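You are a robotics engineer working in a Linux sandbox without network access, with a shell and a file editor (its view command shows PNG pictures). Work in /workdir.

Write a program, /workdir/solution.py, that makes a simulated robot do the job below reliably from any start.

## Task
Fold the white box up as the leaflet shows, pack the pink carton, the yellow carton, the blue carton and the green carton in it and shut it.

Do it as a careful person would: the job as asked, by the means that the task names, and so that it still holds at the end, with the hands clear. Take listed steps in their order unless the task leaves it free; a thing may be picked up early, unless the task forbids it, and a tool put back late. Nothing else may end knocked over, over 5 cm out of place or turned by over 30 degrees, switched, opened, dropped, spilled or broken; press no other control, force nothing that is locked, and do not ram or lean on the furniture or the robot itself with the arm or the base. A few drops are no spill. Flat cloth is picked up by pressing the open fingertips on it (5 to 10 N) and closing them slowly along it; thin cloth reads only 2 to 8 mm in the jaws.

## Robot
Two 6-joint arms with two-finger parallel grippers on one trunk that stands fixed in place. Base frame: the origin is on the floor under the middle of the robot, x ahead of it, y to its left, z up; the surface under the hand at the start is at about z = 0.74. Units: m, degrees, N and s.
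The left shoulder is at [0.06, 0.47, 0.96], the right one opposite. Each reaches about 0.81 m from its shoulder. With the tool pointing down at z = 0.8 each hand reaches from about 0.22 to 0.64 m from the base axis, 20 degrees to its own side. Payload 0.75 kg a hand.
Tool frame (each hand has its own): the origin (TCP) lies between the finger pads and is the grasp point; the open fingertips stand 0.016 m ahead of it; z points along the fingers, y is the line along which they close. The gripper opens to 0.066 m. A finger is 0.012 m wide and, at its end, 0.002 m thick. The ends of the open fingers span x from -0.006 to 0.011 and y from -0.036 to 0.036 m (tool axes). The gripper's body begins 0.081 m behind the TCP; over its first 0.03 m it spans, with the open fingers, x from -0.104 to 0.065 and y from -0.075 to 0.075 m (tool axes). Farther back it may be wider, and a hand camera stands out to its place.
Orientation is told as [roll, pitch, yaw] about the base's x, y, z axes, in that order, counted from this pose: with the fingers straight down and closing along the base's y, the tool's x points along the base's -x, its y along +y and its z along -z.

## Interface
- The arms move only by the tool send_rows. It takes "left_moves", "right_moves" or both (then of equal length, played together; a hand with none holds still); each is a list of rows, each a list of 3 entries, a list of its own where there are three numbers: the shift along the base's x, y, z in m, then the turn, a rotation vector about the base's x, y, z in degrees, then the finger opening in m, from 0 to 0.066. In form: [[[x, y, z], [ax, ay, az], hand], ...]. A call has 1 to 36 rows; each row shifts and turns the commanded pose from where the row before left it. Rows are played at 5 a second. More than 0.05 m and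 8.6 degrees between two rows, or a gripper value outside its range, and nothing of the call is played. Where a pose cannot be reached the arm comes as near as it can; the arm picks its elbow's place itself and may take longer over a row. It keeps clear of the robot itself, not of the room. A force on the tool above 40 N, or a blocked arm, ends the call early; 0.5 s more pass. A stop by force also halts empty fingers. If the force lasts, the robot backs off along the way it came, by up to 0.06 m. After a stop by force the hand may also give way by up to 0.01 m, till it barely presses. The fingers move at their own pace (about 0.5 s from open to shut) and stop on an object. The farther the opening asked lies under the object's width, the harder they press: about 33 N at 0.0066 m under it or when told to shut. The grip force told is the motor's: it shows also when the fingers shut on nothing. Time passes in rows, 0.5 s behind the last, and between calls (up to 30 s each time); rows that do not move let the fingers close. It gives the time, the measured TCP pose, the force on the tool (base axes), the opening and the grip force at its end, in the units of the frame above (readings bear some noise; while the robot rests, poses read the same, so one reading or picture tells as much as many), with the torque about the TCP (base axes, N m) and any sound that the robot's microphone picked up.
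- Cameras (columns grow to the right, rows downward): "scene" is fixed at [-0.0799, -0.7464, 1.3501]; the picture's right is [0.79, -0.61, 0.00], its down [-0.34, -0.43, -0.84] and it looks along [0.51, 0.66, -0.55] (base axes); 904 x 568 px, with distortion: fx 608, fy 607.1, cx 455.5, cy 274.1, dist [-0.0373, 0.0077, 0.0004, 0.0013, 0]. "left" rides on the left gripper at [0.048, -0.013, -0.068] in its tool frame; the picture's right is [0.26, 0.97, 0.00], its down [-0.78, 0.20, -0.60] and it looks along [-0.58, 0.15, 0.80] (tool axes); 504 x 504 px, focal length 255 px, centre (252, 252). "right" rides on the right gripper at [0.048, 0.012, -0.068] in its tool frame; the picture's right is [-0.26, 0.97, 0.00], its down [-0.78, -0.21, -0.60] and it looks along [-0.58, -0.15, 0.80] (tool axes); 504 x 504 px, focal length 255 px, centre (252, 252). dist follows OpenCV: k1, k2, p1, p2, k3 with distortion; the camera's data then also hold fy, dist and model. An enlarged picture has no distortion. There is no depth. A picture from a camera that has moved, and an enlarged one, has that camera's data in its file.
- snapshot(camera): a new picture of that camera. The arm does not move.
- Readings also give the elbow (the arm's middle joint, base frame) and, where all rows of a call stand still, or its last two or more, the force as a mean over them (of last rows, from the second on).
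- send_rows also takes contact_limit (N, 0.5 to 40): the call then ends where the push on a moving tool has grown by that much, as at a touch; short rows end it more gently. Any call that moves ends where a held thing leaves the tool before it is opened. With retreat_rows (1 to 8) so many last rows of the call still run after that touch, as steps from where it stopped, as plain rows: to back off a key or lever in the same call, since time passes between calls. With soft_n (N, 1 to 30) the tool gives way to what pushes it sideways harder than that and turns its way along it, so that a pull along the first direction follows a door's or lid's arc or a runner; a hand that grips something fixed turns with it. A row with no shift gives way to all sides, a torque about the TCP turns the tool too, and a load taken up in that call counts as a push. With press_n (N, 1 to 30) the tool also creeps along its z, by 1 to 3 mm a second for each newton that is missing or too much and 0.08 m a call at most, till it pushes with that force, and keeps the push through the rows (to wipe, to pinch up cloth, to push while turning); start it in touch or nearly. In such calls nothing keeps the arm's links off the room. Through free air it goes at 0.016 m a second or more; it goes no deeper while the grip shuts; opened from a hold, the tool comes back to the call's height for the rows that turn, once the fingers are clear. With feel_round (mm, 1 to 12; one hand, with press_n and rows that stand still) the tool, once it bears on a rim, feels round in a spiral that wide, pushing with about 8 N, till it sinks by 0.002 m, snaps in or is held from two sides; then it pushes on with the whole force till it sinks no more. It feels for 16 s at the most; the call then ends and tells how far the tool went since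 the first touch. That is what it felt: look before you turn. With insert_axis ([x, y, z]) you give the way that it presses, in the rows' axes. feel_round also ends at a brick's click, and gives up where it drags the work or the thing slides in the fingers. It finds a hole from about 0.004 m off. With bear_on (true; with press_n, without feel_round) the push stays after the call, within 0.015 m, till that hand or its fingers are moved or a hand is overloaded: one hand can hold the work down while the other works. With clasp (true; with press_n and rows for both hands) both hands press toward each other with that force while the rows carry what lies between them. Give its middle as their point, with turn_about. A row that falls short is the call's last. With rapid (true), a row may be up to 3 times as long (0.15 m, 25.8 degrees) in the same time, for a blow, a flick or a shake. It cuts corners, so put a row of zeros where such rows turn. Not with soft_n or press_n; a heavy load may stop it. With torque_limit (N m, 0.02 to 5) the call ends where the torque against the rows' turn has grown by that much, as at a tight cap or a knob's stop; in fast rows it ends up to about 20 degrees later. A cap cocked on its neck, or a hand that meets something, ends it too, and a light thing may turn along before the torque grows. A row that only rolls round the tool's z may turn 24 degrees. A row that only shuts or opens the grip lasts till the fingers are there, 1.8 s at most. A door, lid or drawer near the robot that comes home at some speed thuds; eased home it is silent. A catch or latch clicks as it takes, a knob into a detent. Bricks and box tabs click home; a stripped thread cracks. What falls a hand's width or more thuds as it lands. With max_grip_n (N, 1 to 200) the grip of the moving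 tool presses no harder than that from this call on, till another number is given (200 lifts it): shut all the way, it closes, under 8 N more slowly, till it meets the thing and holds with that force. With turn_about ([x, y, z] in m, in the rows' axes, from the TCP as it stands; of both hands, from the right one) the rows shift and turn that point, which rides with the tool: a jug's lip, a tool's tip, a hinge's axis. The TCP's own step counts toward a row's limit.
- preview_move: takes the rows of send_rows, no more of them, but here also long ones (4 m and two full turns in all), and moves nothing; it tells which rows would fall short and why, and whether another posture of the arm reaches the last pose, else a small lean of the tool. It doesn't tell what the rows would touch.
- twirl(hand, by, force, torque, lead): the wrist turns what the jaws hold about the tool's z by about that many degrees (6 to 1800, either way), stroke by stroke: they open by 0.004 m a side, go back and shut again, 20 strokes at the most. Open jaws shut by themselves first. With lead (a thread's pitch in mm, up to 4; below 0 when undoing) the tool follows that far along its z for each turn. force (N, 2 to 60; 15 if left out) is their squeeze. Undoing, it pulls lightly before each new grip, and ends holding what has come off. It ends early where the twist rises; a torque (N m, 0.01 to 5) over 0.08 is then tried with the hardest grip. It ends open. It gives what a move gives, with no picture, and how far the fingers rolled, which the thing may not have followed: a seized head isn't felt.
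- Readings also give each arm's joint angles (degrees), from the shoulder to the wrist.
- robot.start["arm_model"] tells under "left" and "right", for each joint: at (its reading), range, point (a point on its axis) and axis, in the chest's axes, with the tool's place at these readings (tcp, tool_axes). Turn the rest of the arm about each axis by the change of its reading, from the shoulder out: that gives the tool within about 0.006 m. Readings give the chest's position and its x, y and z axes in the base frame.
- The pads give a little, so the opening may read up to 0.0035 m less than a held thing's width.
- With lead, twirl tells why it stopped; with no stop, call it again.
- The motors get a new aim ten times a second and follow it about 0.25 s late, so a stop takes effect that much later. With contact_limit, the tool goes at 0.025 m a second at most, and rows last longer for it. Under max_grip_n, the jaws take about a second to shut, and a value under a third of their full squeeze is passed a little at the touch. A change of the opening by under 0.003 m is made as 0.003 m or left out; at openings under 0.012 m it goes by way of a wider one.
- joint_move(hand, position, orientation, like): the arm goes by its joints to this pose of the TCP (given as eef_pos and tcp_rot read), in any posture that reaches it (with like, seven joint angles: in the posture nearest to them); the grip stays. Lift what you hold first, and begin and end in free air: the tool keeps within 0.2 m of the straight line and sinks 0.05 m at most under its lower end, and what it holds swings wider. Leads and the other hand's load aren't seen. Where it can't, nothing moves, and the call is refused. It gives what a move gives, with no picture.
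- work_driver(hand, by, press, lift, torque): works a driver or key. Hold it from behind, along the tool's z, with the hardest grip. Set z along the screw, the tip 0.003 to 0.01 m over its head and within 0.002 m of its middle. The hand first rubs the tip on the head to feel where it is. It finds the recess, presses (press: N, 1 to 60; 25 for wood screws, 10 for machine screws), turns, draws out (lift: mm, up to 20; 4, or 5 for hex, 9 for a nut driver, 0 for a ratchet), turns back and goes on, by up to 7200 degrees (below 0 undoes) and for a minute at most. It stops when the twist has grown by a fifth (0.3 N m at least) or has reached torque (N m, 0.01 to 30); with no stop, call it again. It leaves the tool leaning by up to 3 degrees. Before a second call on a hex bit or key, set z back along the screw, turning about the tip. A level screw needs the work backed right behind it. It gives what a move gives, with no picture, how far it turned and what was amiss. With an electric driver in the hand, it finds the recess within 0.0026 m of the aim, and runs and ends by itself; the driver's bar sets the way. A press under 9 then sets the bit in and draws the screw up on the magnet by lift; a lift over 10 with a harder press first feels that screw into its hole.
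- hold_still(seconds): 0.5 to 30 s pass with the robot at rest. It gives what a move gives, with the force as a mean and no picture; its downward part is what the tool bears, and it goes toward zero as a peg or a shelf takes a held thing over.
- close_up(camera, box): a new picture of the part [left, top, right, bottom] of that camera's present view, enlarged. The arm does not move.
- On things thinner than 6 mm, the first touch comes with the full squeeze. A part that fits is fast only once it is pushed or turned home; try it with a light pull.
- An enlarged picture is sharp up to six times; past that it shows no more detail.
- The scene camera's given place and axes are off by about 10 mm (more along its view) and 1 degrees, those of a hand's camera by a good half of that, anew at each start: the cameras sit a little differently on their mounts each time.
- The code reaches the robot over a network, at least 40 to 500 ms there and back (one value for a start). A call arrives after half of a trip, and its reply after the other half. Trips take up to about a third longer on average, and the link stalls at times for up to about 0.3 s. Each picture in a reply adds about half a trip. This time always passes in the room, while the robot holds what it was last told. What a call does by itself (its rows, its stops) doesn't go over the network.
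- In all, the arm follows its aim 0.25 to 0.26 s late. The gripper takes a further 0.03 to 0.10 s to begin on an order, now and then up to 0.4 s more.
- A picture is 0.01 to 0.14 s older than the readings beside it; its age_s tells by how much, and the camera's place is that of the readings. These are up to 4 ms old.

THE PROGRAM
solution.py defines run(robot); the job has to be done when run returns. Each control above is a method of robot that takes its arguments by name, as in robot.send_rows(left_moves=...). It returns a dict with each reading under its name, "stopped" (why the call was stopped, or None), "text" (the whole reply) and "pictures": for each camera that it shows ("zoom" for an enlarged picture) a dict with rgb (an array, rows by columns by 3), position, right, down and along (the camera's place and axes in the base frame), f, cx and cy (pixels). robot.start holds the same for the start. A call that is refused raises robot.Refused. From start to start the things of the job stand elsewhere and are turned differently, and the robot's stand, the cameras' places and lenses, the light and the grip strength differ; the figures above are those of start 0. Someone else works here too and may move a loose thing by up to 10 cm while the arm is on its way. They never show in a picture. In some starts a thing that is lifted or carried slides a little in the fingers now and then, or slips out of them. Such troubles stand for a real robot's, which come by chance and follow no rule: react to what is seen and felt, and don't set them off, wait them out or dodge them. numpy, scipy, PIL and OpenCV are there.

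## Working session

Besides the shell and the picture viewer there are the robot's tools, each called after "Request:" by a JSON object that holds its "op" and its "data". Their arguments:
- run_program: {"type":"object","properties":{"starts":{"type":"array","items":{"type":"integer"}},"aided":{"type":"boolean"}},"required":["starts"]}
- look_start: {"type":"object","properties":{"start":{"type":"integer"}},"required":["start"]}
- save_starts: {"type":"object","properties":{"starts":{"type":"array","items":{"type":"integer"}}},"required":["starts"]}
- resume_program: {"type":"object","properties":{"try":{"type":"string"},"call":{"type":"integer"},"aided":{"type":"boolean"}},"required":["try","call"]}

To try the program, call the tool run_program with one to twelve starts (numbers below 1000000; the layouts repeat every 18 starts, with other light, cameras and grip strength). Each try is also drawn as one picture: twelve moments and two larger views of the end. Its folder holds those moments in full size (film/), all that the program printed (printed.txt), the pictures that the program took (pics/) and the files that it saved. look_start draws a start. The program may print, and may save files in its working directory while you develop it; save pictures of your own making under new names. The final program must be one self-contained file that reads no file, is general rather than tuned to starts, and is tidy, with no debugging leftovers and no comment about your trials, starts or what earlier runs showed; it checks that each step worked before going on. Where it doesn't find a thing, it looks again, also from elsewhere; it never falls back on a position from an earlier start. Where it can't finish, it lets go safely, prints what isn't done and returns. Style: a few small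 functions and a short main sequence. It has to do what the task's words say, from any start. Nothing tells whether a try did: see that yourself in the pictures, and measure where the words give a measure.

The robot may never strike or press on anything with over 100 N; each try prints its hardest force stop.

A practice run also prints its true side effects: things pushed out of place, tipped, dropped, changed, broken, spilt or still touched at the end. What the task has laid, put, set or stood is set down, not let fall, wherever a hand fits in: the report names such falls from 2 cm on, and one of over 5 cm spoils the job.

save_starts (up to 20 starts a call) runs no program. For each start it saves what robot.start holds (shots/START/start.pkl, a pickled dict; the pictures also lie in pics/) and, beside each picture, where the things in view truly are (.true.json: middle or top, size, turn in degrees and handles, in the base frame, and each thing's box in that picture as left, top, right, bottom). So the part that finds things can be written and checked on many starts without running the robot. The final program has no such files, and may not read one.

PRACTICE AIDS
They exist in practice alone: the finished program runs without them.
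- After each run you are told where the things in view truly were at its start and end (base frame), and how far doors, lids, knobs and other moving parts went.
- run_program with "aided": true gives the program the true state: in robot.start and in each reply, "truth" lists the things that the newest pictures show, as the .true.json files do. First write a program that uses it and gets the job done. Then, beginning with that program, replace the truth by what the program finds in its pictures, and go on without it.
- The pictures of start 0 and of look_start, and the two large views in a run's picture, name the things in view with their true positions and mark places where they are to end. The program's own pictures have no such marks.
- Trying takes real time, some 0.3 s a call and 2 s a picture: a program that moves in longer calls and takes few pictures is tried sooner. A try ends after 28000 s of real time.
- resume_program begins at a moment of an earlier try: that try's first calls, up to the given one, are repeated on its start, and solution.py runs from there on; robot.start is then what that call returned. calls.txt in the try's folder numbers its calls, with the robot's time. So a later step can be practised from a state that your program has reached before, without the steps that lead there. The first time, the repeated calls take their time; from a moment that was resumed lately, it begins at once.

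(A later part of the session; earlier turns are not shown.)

```bash
cd /workdir && ls && wc -l src/*.py && cat src/a_base.py
```

```text
__pycache__
dev
pics
runs
shots
solution.py
src
src_v1
src_v2
src_v3
src_v4
src_v5
src_v6
start0
  618 src/a_base.py
  239 src/b_cell.py
  236 src/b_room.py
  177 src/c_fold.py
  227 src/d_walls.py
  116 src/e_pack.py
  151 src/f_lid.py
   40 src/g_main.py
 1804 total
"""Fold the white mailer box, pack the four cartons in it and shut it.

Lengths are in mm, angles in degrees, forces in N. The box's own axes: x to its right side,
y to its back wall, z up. A hand's pose is that of the point midway between its fingertips.
"""
import re
from collections import namedtuple
from functools import reduce
from itertools import product

import cv2
import numpy as np
from scipy.ndimage import map_coordinates, maximum_filter
from scipy.optimize import least_squares
from scipy.spatial.transform import Rotation

X, Y, Z = np.eye(3)


class Failed(Exception):
    """A step that could not be done."""


class Stopped(Failed):
    """A move that the robot cut short."""


# ---------------------------------------------------------------- geometry

def sin(a):
    return np.sin(np.radians(a))


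def cos(a):
    return np.cos(np.radians(a))


def atan2(y, x):
    return np.degrees(np.arctan2(y, x))


def wrap(a):
    return (a + 180) % 360 - 180


def unit(v):
    return np.asarray(v, float) / np.linalg.norm(v)


def heading(angle):
    return np.array([cos(angle), sin(angle)])


def level(angle):
    return np.array([cos(angle), sin(angle), 0])


def turn(vector):
    """Rotation matrix of a rotation vector."""
    return cv2.Rodrigues(np.radians(np.asarray(vector, float)))[0]


def turn_vector(R):
    return Rotation.from_matrix(R).as_rotvec(degrees=True)


def pointing_down(across):
    """Axes of a hand that points down and closes along this level direction."""
    return np.column_stack([np.cross(across, -Z), across, -Z])


def leaning_toward(way, lean):
    """Axes of a hand whose fingers slant this way, its camera under them."""
    return turn(Z * way) @ turn(Y * -lean) @ pointing_down(Y)


# ---------------------------------------------------------------- the arms

SHOULDER = {'left': np.array([60., 470, 960]), 'right': np.array([60., -470, 960])}
UPPER_ARM, FOREARM, WRIST, CRANK = 305.9, 300.0, 200.0, 11.31
WRIST_TO_TOOL = np.array([[0., 0, 1], [0, 1, 0], [-1, 0, 0]])
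TIPS = np.array([3.6, 0, 16])
STIFFNESS = np.array([86, 530, 455, 100, 400, 100])  # N m per radian
OPEN = 66
PLATFORM_EDGE, PLATFORM_Z = 180, (770, 840)  # the robot's own platform overhangs the table

# press: force that the hand is to exert; finger: which fingertip exerts it (-1 or 1, 0 for both);
# squeeze: how much narrower than the gap the fingers are told to be.
Pose = namedtuple('Pose', 'p R gap press finger squeeze', defaults=(np.zeros(3), 0, 0))


def forward(hand, q):
    F = turn(Z * q[0]) @ turn(Y * (q[1] + q[2] - 90))
    R = F @ turn(X * q[3]) @ turn(Y * q[4]) @ turn(X * q[5]) @ WRIST_TO_TOOL
    elbow = SHOULDER[hand] + turn(Z * q[0]) @ turn(Y * (q[1] + CRANK)) @ Z * UPPER_ARM
    return elbow + F[:, 0] * FOREARM + R @ (Z * WRIST + TIPS), R


def wrist_from_shoulder(hand, p, R):
    return p - R @ (Z * WRIST + TIPS) - SHOULDER[hand]


def inverse(hand, p, R, near=None):
    """Joint angles for a pose, or for many: those nearest to `near`, else those with the plain wrist."""
    x, y, z = wrist_from_shoulder(hand, p, R).T
    d = np.sqrt(x * x + y * y + z * z)
    up, down = (np.degrees(np.arccos(np.clip((a * a + d * d - b * b) / (2 * a * d), -1, 1)))
                for a, b in ((UPPER_ARM, FOREARM), (FOREARM, UPPER_ARM)))
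    waist, slope = atan2(y, x), down - atan2(z, np.hypot(x, y))
    forearm = Rotation.from_euler('ZY', np.array([waist, slope]).T, degrees=True).as_matrix()
    W = (WRIST_TO_TOOL @ R.swapaxes(-1, -2) @ forearm).T
    q = np.array([waist, 90 + slope - down - up - CRANK, up + down + CRANK, atan2(W[1, 0], -W[2, 0]),
                  atan2(np.hypot(*W[1:, 0]), W[0, 0]), atan2(W[0, 1], W[0, 2])]).T
    if near is None:
        return q
    flipped = q * [1, 1, 1, 1, -1, 1] + [0, 0, 0, 180, 0, 180]
    return min((near + wrap(c - near) for c in (q, flipped)), key=lambda c: abs(c - near).sum())


def hand_balls(pose):
    """The middles and radii of balls that fill a hand."""
    g = pose.gap / 2
    balls = np.array([(x, k * y, -back, radius) for k in (1, -1) for x, y, back, radius in (
        (0, g, 2, 4), (0, g, 16, 12), (-4, 1.1 * g, 61, 30), (-8, 40, 104, 37), (48, 12, 90, 16))]
        + [(-80, 0, -115, 26), (0, 0, -155, 42), (0, 0, -216, 42)])
    return pose.p[..., None, :] + balls[:, :3] @ pose.R.swapaxes(-1, -2), balls[:, 3]


def reach_to_spare(hand, pose):
    """By about how much a pose could shift before the arm is stretched or at a joint's end."""
    q = inverse(hand, pose.p, pose.R).T
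    joints = np.min([68 - q[1], 174 - q[2], q[4] - 9, 122 - q[4], 168 - abs(q[3]), 168 - abs(q[5])], 0)
    return np.minimum(592 - np.linalg.norm(wrist_from_shoulder(hand, pose.p, pose.R), axis=-1), 4 * joints)


def off_platform(points):
    x, z = points[..., 0] - PLATFORM_EDGE, np.maximum(points[..., 2] - PLATFORM_Z[1], PLATFORM_Z[0] - points[..., 2])
    return np.hypot(np.maximum(x, 0), np.maximum(z, 0)) + np.minimum(np.maximum(x, z), 0)


def between_hands(a, b):
    """The room between two hands in these poses."""
    (p, r), (q, s) = hand_balls(a), hand_balls(b)
    return (np.linalg.norm(p[:, None] - q, axis=-1) - r[:, None] - s).min()


def joint_play(q):
    """How far the joints sag under the arm's weight, and how far they trail for their friction."""
    hand = (turn(Y * (q[1] + q[2] - 90)) @ turn(X * q[3]) @ turn(Y * q[4]))[0, 0]
    elbow = 0.0152 * FOREARM * sin(q[1] + q[2]) + 0.745 * hand
    shoulder = elbow + 0.0309 * UPPER_ARM * sin(q[1] + CRANK)
    return (np.array([0, 0.11 * shoulder, 0.15 * elbow, 0, 0, 0]),
            np.array([0.19, 0.43 + 0.028 * abs(shoulder), 0.47, 0.2, 0.18, 0.2]))


def joint_give(hand, q, pose):
    """How far the joints' aims must lie beyond the joints for the hand to press as the pose asks."""
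    def finger(angles):
        p, R = forward(hand, angles)
        return p + R[:, 1] * pose.finger * pose.gap / 2
    levers = np.array([finger(q + e * 0.1) - finger(q) for e in np.eye(6)]) / np.radians(0.1) / 1000
    return np.degrees(levers @ pose.press / STIFFNESS)


class Arm:
    """One arm: its readings, and the rows that bring it to a pose in spite of its soft joints."""

    def __init__(self, hand, reply):
        self.hand = hand
        self.offset = np.zeros(6)
        self.read(reply)
        self.restart(min(OPEN, round(self.opening)))
        self.aim = self.tool(self.q - joint_play(self.q)[0])

    def tool(self, q):
        p, R = forward(self.hand, q)
        return p - R @ TIPS, R

    def read(self, reply):
        R = Rotation.from_euler('xyz', reply[self.hand + '_tcp_rot'], degrees=True).as_matrix() * [-1, 1, -1]
        p = np.array(reply[self.hand + '_eef_pos']) * 1000 + R @ TIPS
        m = -1 if self.hand == 'left' else 1
        self.q = inverse(self.hand, p, R, np.delete(reply[self.hand + '_joint angles'], 2) * [m, 1, 1, m, 1, m])
        self.opening = reply[self.hand + '_finger_gap'] * 1000
        self.grip = reply[self.hand + '_finger_force']
        self.force = np.array(reply[self.hand + '_force'])

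    def restart(self, gap):
        """Go on from where the arm is, as the robot does after a stop."""
        self.want, self.driven, self.trail = self.q.copy(), self.q.copy(), np.zeros(6)
        self.aim, self.adrift = self.tool(self.q), True
        self.last = self.pose()._replace(gap=gap)

    def trim(self):
        """In free air: put the aim right by part of what the hand is off its goal."""
        (p, R), (p0, R0) = self.tool(self.q), self.tool(self.want)
        k, self.adrift = 1 if self.adrift else 0.6, False
        self.aim = self.aim[0] + k * (p - p0), turn(k * turn_vector(R @ R0.T)) @ self.aim[1]

    def pose(self):
        return Pose(*forward(self.hand, self.q + self.offset), self.opening)

    def misreading(self):
        """How far the hand is from where the robot takes it to be, near the platform."""
        q = inverse(self.hand, np.array([255, -150, 745]), pointing_down(X))
        true, read = (p - R[:, 2] * 100 for p, R in (forward(self.hand, q), forward(self.hand, q - self.offset)))
        return true - read

    def goal(self):
        p, R = forward(self.hand, self.want + self.offset)
        return self.last._replace(p=p, R=R)

    def steps(self, poses, shift, angle):
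        """The path through these poses, in steps of one row."""
        a, out = self.goal(), []
        for b in poses:
            w = turn_vector(b.R @ a.R.T)
            n = int(max(np.linalg.norm(b.p - a.p) / shift, np.linalg.norm(w) / angle) + 0.999) or 1
            out += [Pose(a.p + (b.p - a.p) * k, turn(w * k) @ a.R, a.gap + (b.gap - a.gap) * k,
                         a.press + (b.press - a.press) * k, b.finger or a.finger, b.squeeze)
                    for k in np.arange(1, n + 1) / n]
            a = b
        return out

    def row(self, pose):
        wrist = wrist_from_shoulder(self.hand, pose.p, pose.R)
        p = pose.p - wrist * max(0, 1 - 598 / np.linalg.norm(wrist))
        self.want = inverse(self.hand, p, pose.R, self.want + self.offset) - self.offset
        self.trail = np.clip(self.trail + (self.want - self.driven) / 0.05, -1, 1)
        self.driven, self.last = self.want, pose
        give, (sag, play) = joint_give(self.hand, self.want, pose), joint_play(self.want)
        load = give / 0.06 * (np.linalg.norm(pose.press) > 15)
        q = self.want + give - sag + np.clip(self.trail + load, -1, 1) * play
        before, self.aim = self.aim, self.tool(q)
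        return ((self.aim[0] - before[0]) / 1000, turn_vector(self.aim[1] @ before[1].T),
                float(np.clip(pose.gap - pose.squeeze, 0, OPEN)) / 1000)


# ---------------------------------------------------------------- the box as a model

CARD, HALF_CARD = 3, 1.5
SLOT_X, SLOT_Y = (35, 71), (-76.5, -72.5)
Panel = namedtuple('Panel', 'parent crease outward outline')


def make_panels():
    """The panels of the flat blank, parents first."""
    def both(*half):
        return np.array([*half, *((-x, y) for x, y in half[::-1])], float)

    panels = {
        'base': Panel(None, (0, 0), (0, 1), both((96.5, -81.5), (96.5, 81.5))),
        'front wall': Panel('base', (0, -81.5), (0, -1), both((97.3, -135.5), (97.3, -81.5))),
        'wall top': Panel('front wall', (0, -135), (0, -1), both((93, -141.5), (93, -135))),
        'inner wall': Panel('wall top', (0, -141.5), (0, -1), both((90, -193.5), (93, -141.5))),
        'back wall': Panel('base', (0, 81.5), (0, 1), both((97, 81.5), (97, 135))),
        'lid': Panel('back wall', (0, 135), (0, 1), both((92.2, 135), (92.2, 287.2))),
        'lid flap': Panel('lid', (0, 287.2), (0, 1), both((86.7, 287.2), (75.3, 331.5)))}
    right = {
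        'side': ('base', (96.5, 0), (1, 0), [(96.5, -78.5), (149.5, -78.5), (149.5, 78.5), (96.5, 78.5)]),
        'front ear': ('side', (123, -78.5), (0, -1),
                      [(99.5, -138.5), (138, -138.5), (148, -117), (148, -78.5), (99.5, -78.5)]),
        'back ear': ('side', (123, 78.5), (0, 1),
                     [(99.5, 78.5), (148, 78.5), (148, 117), (138, 138.5), (99.5, 138.5)]),
        'lid wing': ('lid', (92.2, 210), (1, 0),
                     [(92.2, 139.3), (107.6, 146), (119.8, 159), (129.2, 174.3), (136.7, 190), (136.7, 264),
                      (92.2, 280.3)])}
    for side, k in (('left ', -1), ('right ', 1)):
        for name, (parent, crease, outward, outline) in right.items():
            panels[side + name] = Panel(side + parent if parent == 'side' else parent, (k * crease[0], crease[1]),
                                        (k * outward[0], outward[1]), (np.array(outline) * [k, 1])[::k])
    return panels


PANELS = make_panels()
NAMES = list(PANELS)


def carried_by(creases):
    """The numbers of the panels that turn with any of these creases."""
    def carried(name):
        return name is not None and (name in creases or carried(PANELS[name].parent))
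    return [i for i, name in enumerate(NAMES) if carried(name)]


def bounds(outline):
    """The planes round a panel, its two faces first: their outward normals and their distances."""
    sides = np.roll(outline, -1, 0) - outline
    normals = sides[:, ::-1] * [1, -1] / np.linalg.norm(sides, axis=1)[:, None]
    return np.vstack([Z, -Z, np.insert(normals, 2, 0, 1)]), np.r_[HALF_CARD, HALF_CARD, (outline * normals).sum(1)]


BOUNDS = [bounds(panel.outline) for panel in PANELS.values()]


def on_blank(xy):
    return any((normals[2:, :2] @ xy < distances[2:]).all() for normals, distances in BOUNDS)


def make_rims():
    """Points along the rims of all panels' faces: their panel, their place in the blank, and the rim's direction."""
    rows = [[0, k * x, y, HALF_CARD, 1, 0, 0] for k in (1, -1) for x in range(38, 70, 5) for y in SLOT_Y]
    for i, (name, panel) in enumerate(PANELS.items()):
        for a, b in zip(panel.outline, np.roll(panel.outline, -1, 0)):
            count = int(np.linalg.norm(b - a) / 5)
            for p in a + (b - a) * (np.arange(count)[:, None] + 0.5) / max(count, 1):
                if not (name == 'inner wall' and p[1] < -193 and SLOT_X[0] - 2 < abs(p[0]) < SLOT_X[1] + 2):
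                    rows += [[i, *p, z, *unit(b - a), 0] for z in (HALF_CARD, -HALF_CARD)]
    rows = np.array(rows)
    return rows[:, 0].astype(int), rows[:, 1:4], rows[:, 4:]


RIM_PANEL, RIM_POINT, RIM_ALONG = make_rims()
# For each plane round each panel, whether it is white: faces and folds are, cut edges are brown.
WHITE = [np.array([True, True, *(on_blank((a + b) / 2 + n[:2]) for a, b, n in
                                 zip(panel.outline, np.roll(panel.outline, -1, 0), normals[2:]))])
         for panel, (normals, _) in zip(PANELS.values(), BOUNDS)]


def place_panels(centre, yaw, angles):
    """For each panel, the turn and shift that take its middle plane from the flat blank to its place."""
    Rs, shifts = [turn(Z * yaw)], [centre + Z * HALF_CARD]
    for name, angle in zip(NAMES[1:], angles):
        panel = PANELS[name]
        parent, crease = NAMES.index(panel.parent), np.array([*panel.crease, 0])
        bend = turn(np.array([panel.outward[1], -panel.outward[0], 0]) * angle)
        shifts.append(shifts[parent] + Rs[parent] @ (crease - bend @ crease))
        Rs.append(Rs[parent] @ bend)
    return np.array(Rs), np.array(shifts)


def rim_points(Rs, shifts, k):
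    return np.einsum('nij,nj->ni', Rs[RIM_PANEL[k]], RIM_POINT[k]) + shifts[RIM_PANEL[k]]


def cast_rays(Rs, shifts, eye, points):
    """For the rays from the eye through these points: 1 where they meet white card, and how far before the point."""
    nearest, white = np.full(len(points), np.inf), np.zeros(len(points), int)
    for i, (normals, distances) in enumerate(BOUNDS):
        start, rays = (eye - shifts[i]) @ Rs[i], (points - eye) @ Rs[i]
< truncated lines 366-380 >
...uple('Camera', 'R eye f centre')
SIZE = 504
TIP_CORNERS = np.array([[5.2, -33, 0], [-5.1, -33, 0], [-5.1, 33, 0], [5.2, 33, 0]])
# The ways in which the flanks of each open finger leave its end, as the right hand's camera sees them.
FLANKS = np.array([[[-39, 22.5], [-8.2, 44]], [[21, 40], [45, 4]]])


def pixels(camera, points):
    d = (points - camera.eye) @ camera.R
    return camera.centre + camera.f * d[..., :2] / np.maximum(d[..., 2:], 1)


def brightness(picture):
    """Log brightness, in which an edge is as high in shadow as in light, and brown is dark."""
    return cv2.GaussianBlur(np.log(picture['rgb'] @ np.float32([0.05, 0.25, 0.7]) + 25), (0, 0), 0.8)


def sample(image, uv):
    return map_coordinates(image, [uv[..., 1], uv[..., 0]], order=1, mode='nearest')


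def find_steps(image, uv, normals, reach):
    """How far along each normal the best step from bright to dark lies, and its height."""
    s = np.arange(-reach - 1, reach + 1.1, 0.5)
    values = sample(image, uv[:, None] + normals[:, None] * s[:, None])
    drop, s = values[:, :-4] - values[:, 4:], s[2:-2]
    k = np.clip((drop * np.exp(-0.5 * (s / reach) ** 2)).argmax(1), 1, len(s) - 2)
    a, b, c = (drop[np.arange(len(k)), k + j] for j in (-1, 0, 1))
    return s[k] + np.clip(0.25 * (a - c) / np.minimum(a - 2 * b + c, -1e-6), -0.5, 0.5), b


def edge_maps(image, radius):
    """For each of 24 directions, whether the picture steps down that way within so many pixels."""
    dx, dy = (cv2.Sobel(image, -1, *order, scale=-1 / 8) for order in ((1, 0), (0, 1)))
    disc = cv2.getStructuringElement(cv2.MORPH_ELLIPSE, (2 * radius + 1,) * 2)
    steps = (dx * c + dy * s - 2 * abs(dx * s - dy * c)
             for c, s in np.float32([(cos(a), sin(a)) for a in range(0, 360, 15)]))
    return np.array([cv2.GaussianBlur(cv2.dilate(np.clip(step / 0.035 - 0.3, 0, 1), disc), (0, 0), radius / 2)
                     for step in steps])


def edge_response(maps, uv, normals):
    cells, way = np.int32(np.clip(uv + 0.5, 0, SIZE - 1)), atan2(normals[..., 1], normals[..., 0])
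    return maps[np.int32(way / 15 + 24.5) % 24, cells[..., 1], cells[..., 0]]


def finger_edges(corners):
    """Points along the flank, end and flank of each open finger, given its end's corners, and their inward normals."""
    corners = corners.reshape(-1, 2, 2, 2)
    outlines = np.concatenate([corners[:, :, :1] + FLANKS[:, :1], corners, corners[:, :, 1:] + FLANKS[:, 1:]], 2)
    t = np.diff(outlines, axis=2)[..., None, :]
    uv = outlines[:, :, :3, None] + t * np.linspace(0.13, 0.87, 12)[:, None]
    return uv, t[..., ::-1] * [-1, 1] / np.linalg.norm(t, axis=-1, keepdims=True) + 0 * uv


def find_corners(image, corners, reach):
    """The corners of the fingers' ends where their edges meet in the picture, and the share of edges found."""
    uv, normals = (v.reshape(-1, 2) for v in finger_edges(corners))
    gap, height = find_steps(image, uv, normals, reach)
    lines = np.array([cv2.fitLine(np.float32(points), cv2.DIST_HUBER, 0, 0.01, 0.01).reshape(2, 2)
                      for points in (uv + normals * gap[:, None]).reshape(6, -1, 2)], float)
    return np.array([a[1] + a[0] * np.linalg.lstsq(np.column_stack([a[0], -b[0]]), b[1] - a[1], rcond=None)[0][0]
                     for a, b in zip(lines[[0, 1, 3, 4]], lines[[1, 2, 4, 5]])]), (height > 0.25).mean()


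Mount = namedtuple('Mount', 'camera clear misfit')


def find_mount(arm, picture):
    """Where the camera sits on the hand, from the open fingertips, and which pixels they leave clear."""
    p, R = forward(arm.hand, arm.q)
    axes = np.column_stack([picture['right'], picture['down'], picture['along']])
    camera = Camera(R.T @ axes, (np.array(picture['position']) * 1000 - p) @ R, picture['f'],
                    np.array([picture['cx'], picture['cy']]) - 0.5)
    k = 1 if arm.hand == 'right' else -1
    image = brightness(picture)[:, ::k].copy()

    def corners_from(eye):
        return (pixels(camera._replace(eye=eye), TIP_CORNERS * [1, k, 1]) - camera.centre) * [k, 1] + camera.centre

    eyes = camera.eye + np.mgrid[-18:19:1.5, -18:19:1.5, -18:19:2].reshape(3, -1).T
    scores = edge_response(edge_maps(image, 3), *finger_edges(corners_from(eyes[:, None]))).sum((1, 2, 3))
    corners = corners_from(eyes[scores.argmax()])
    for reach in (6, 4, 3):
        corners, share = find_corners(image, corners, reach)
    fit = least_squares(lambda eye: (corners_from(eye) - corners).ravel(), camera.eye, loss='soft_l1')
    clear = np.ones(image.shape, np.uint8)
    for (a, b), (u, v) in zip(corners_from(fit.x).reshape(2, 2, 2), FLANKS):
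        cv2.fillPoly(clear, [np.int32([a + 15 * u, a, b, b + 15 * v])], 0)
    clear = cv2.erode(clear, np.ones((15, 15), np.uint8))[:, ::k] > 0
    return Mount(camera._replace(eye=fit.x), clear, abs(fit.fun).max() + 5 * (1 - share))


# ---------------------------------------------------------------- where everything is

# The estimate: per arm six joint offsets and the camera's tilt on its mount; the box's place and yaw;
# the creases' angles; and the small error that each picture's pose has of its own.
ARM_PART = {'right': slice(0, 9), 'left': slice(9, 18)}
CENTRE, YAW, ANGLES, JITTER = slice(18, 21), 21, slice(22, 36), slice(36, 42)
PLACE = [18, 19, YAW]
ARM_SPREAD, JITTER_SPREAD = [1.2, 0.7, 0.7, 2, 1.5, 2, 0.6, 0.6, 0.6], [0.3, 0.3, 0.3, 0.15, 0.15, 0.15]


def angle_index(name):
    return ANGLES.start + NAMES.index(name) - 1


Fit = namedtuple('Fit', 'score share x covariance expected found')


def shows_crease(fit, name):
    """Whether the picture bears out the angle of this crease."""
    expected, found = (np.isin(RIM_PANEL[k], carried_by([name])).sum() for k in (fit.expected, fit.found))
    return found >= max(8, 0.44 * expected)


def bent(x, name, angle):
    return np.where(np.arange(len(x)) == angle_index(name), angle, x)


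class View:
    """What a hand's camera sees from one pose, and how well an estimate agrees with its picture."""

    def __init__(self, hand, q, mount, x, other_hand, picture=None):
        self.hand, self.q, self.mount = hand, q.copy(), mount
        camera = self.camera(x)
        grid = np.moveaxis(np.mgrid[2:SIZE:4, 2:SIZE:4][::-1], 0, -1)
        rays = np.insert((grid - camera.centre) / camera.f, 2, 1, -1) @ camera.R.T
        rays /= np.linalg.norm(rays, axis=-1, keepdims=True)
        free = np.all([camera.eye[0] + rays[..., 0] / np.minimum(rays[..., 2], -0.01) * (z - camera.eye[2])
                       > PLATFORM_EDGE + 10 for z in PLATFORM_Z], 0)
        for middle, radius in zip(*hand_balls(other_hand)):
            middle = middle - camera.eye
            free &= rays @ middle < np.sqrt(max(middle @ middle - (radius + 14) ** 2, 0))
        self.clear = np.pad((free & mount.clear[2::4, 2::4])[1:-1, 1:-1], 1)
        if picture:
            self.rgb, self.image = picture['rgb'], brightness(picture)
            self.brown = cv2.GaussianBlur(np.log(self.rgb + np.float32(20)) @ np.float32([1, 0, -1]), (0, 0), 1)

    def camera(self, x):
        part, jitter = x[ARM_PART[self.hand]], x[JITTER]
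        p, R = forward(self.hand, self.q + part[:6])
        R = turn(jitter[3:]) @ R @ turn(part[6:])
        return self.mount.camera._replace(R=R @ self.mount.camera.R, eye=p + jitter[:3] + R @ self.mount.camera.eye)

    def shows(self, uv):
        cells = np.int32(np.clip(uv, 0, SIZE - 1)) // 4
        return self.clear[cells[..., 1], cells[..., 0]]

    def edges(self, x, unsure=()):
        """The rims at which white ends: their numbers, points, ways from white to dark, and ways along them."""
        camera, (Rs, shifts) = self.camera(x), place_panels(x[CENTRE], x[YAW], x[ANGLES])
        points = rim_points(Rs, shifts, slice(None))
        along = np.einsum('nij,nj->ni', Rs[RIM_PANEL], RIM_ALONG)
        k = np.flatnonzero(~np.isin(RIM_PANEL, carried_by(unsure)))
        across = np.cross(along, points - camera.eye)
        across *= (np.linalg.norm(points - camera.eye, axis=1) / camera.f / np.linalg.norm(across, axis=1))[:, None]
        for width in (0.1, 1.6):
            (a, hidden), (b, covered) = (cast_rays(Rs, shifts, camera.eye, points[k] + across[k] * w)
                                         for w in (-width, width))
            across[k] *= (a - b)[:, None]
            k = k[a > b] if width > 1 else k[(a != b) & (np.maximum(hidden, covered) < 3)]
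        return k, points[k], across[k], along[k]

    def project(self, camera, points, out, along):
        """Pixels, normals in the picture, and weights (0 where an edge can't be seen)."""
        uv = pixels(camera, points)
        t = pixels(camera, points + along) - uv
        length = np.hypot(t[..., 0], t[..., 1]) + 1e-9
        normals = t[..., ::-1] * [1, -1] / length[..., None]
        width = ((pixels(camera, points + out) - uv) * normals).sum(-1)
        usable = self.shows(uv) & ((points - camera.eye) @ camera.R[:, 2] > 20)
        return uv, normals * np.sign(width)[..., None], usable * np.minimum(length, 1)

    def seen_edges(self, x, unsure=()):
        """The rims in sight: their numbers, pixels, normals and weights, and how the estimate moves them."""
        k, *edges = self.edges(x, unsure)
        uv, normals, weight = self.project(self.camera(x), *edges)
        k, uv, normals, weight = (v[weight > 0] for v in (k, uv, normals, weight))
        J, camera = np.zeros((len(k), len(x))), self.camera(x)
        points = rim_points(*place_panels(x[CENTRE], x[YAW], x[ANGLES]), k)
        for i, nudged in enumerate(x + np.eye(len(x)) * 0.01):
            moved = (pixels(camera, rim_points(*place_panels(nudged[CENTRE], nudged[YAW], nudged[ANGLES]), k))
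                     if CENTRE.start <= i < ANGLES.stop else pixels(self.camera(nudged), points))
            J[:, i] = ((moved - uv) * normals).sum(1) / 0.01
        return k, uv, normals, weight, J

    def doubt_left(self, x, covariance, wanted):
        """How unsure a picture from here would leave these parts of the estimate."""
        *_, weight, J = self.seen_edges(x)
        after = np.linalg.inv(np.linalg.inv(covariance) + J.T @ (J * weight[:, None]) / 25)
        return np.log(np.diag(after)[wanted]).sum() / 2

    def support(self, maps, *edges):
        uv, normals, weight = self.project(*edges)
        return (weight * (edge_response(maps, uv, normals) - 0.35)).sum(-1)

    def strip_support(self, x):
        """How much browner than their surroundings the cut edges are that face the camera."""
        camera, (Rs, shifts) = self.camera(x), place_panels(x[CENTRE], x[YAW], x[ANGLES])
        k = np.flatnonzero(RIM_POINT[:, 2] < 0)
        normals = Rs[RIM_PANEL[k]][:, :, 2]
        points = rim_points(Rs, shifts, k) + normals * HALF_CARD
        white, before = cast_rays(Rs, shifts, camera.eye, points)
        along = np.einsum('nij,nj->ni', Rs[RIM_PANEL[k]], RIM_ALONG[k])
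        uv, across, weight = self.project(camera, points, normals, along)
        width = abs(((pixels(camera, points + normals * CARD) - uv) * across).sum(1))
        beside = np.maximum(*(sample(self.brown, uv + across * (width[:, None] / 2 + 3) * side) for side in (1, -1)))
        return (weight * (np.clip(sample(self.brown, uv) - beside, 0, 0.15) - 0.02))[
            (white == 0) & (abs(before) < 1) & (width > 1.2)].sum()

    def likely_places(self, x, shift, angle, unsure=()):
        """Estimates with the box shifted and turned, by up to so much, to where the picture may show it."""
        camera, (_, points, out, along) = self.camera(x), self.edges(x, unsure)
        step, every = max(3, shift / 14), 1 + int(shift > 25) + int(shift > 60)
        maps = edge_maps(self.image, int(np.clip(0.7 * step * camera.f / (camera.eye[2] - x[CENTRE][2]), 3, 8)))
        grid, yaws = np.arange(-shift, shift + 0.1, step), np.arange(-angle, angle + 0.1, step * 0.4)
        shifts = np.stack([*np.meshgrid(grid, grid), np.zeros((len(grid),) * 2)], -1)
        scores = np.array([self.support(maps, camera, (points[::every] - x[CENTRE]) @ R + x[CENTRE] + shifts[:, :, None],
                                        out[::every] @ R, along[::every] @ R) for R in map(turn, np.outer(yaws, -Z))])
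        scores -= (shifts ** 2).sum(-1) / shift ** 2
        peaks = np.argwhere((scores == maximum_filter(scores, 3)) & (scores >= min(0.6 * scores.max(), scores.max())))
        for i, j, k in sorted(peaks, key=lambda peak: -scores[tuple(peak)])[:5]:
            guess = x.copy()
            guess[PLACE] += [*shifts[j, k, :2], yaws[i]]
            yield guess

    def likely_angles(self, x, name, low, high):
        """Estimates with a crease at the angles that the picture may show."""
        camera, maps = self.camera(x), edge_maps(self.image, 2)
        guesses = [bent(x, name, angle) for angle in np.arange(low, high + 0.1, 2)]
        scores = np.array([self.support(maps, camera, *self.edges(g)[1:]) + 8 * self.strip_support(g) for g in guesses])
        return [guesses[i] for i in np.argsort(-scores) if scores[i] == maximum_filter(scores, 7)[i]][:3]

    def fit(self, mean, covariance, x, unsure=()):
        """Kalman update from the cut edges, begun at x."""
        root = np.linalg.cholesky(covariance)
        z = np.linalg.solve(root, x - mean)
        for reach in (12, 8, 6, 4, 3, 3):
            k, uv, normals, seen, J = self.seen_edges(x, unsure)
            gap, height = find_steps(self.image, uv, normals, reach)
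            weight = seen * np.clip((height - 0.05) / 0.15, 0, 1) * self.shows(uv + normals * gap[:, None])
            J, step = J @ root, np.zeros(len(x))
            for scale in reach / np.array([1, 2, 4, 5]):
                w = weight / (1 + ((gap - J @ step) / scale) ** 2) ** 2 / max(2, reach / 1.5) ** 2
                information = J.T @ (J * w[:, None]) + np.eye(len(x))
                step = np.linalg.solve(information, J.T @ (w * gap) - z)
            z = z + step
            x = mean + root @ z
        found = (abs(gap - J @ step) < 1.5) & (height > 0.08)
        score = seen[found].sum() - 0.7 * seen[~found].sum() - z @ z / 3 + 10 * self.strip_support(x)
        return Fit(score, seen[found].sum() / (seen.sum() + 8), x, root @ np.linalg.inv(information) @ root.T, k, k[found])

    def search(self, mean, covariance, shift, angle, crease):
        """The best fit with the box within `shift` and `angle` of its place, and a crease anywhere in its range."""
        unsure, fits = [crease.name] if crease else [], []
        middle = bent(mean, crease.name, (crease.low + crease.high) / 2) if crease else mean
        for x in self.likely_places(mean, shift, angle, unsure):
            guesses = self.likely_angles(self.fit(mean, covariance, x, unsure).x, *crease) if crease else [x]
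            fits += [self.fit(middle, covariance, guess) for guess in guesses]
            best = max(fits, key=lambda fit: fit.score)
            if best.share > 0.8:
                break
        return best
```

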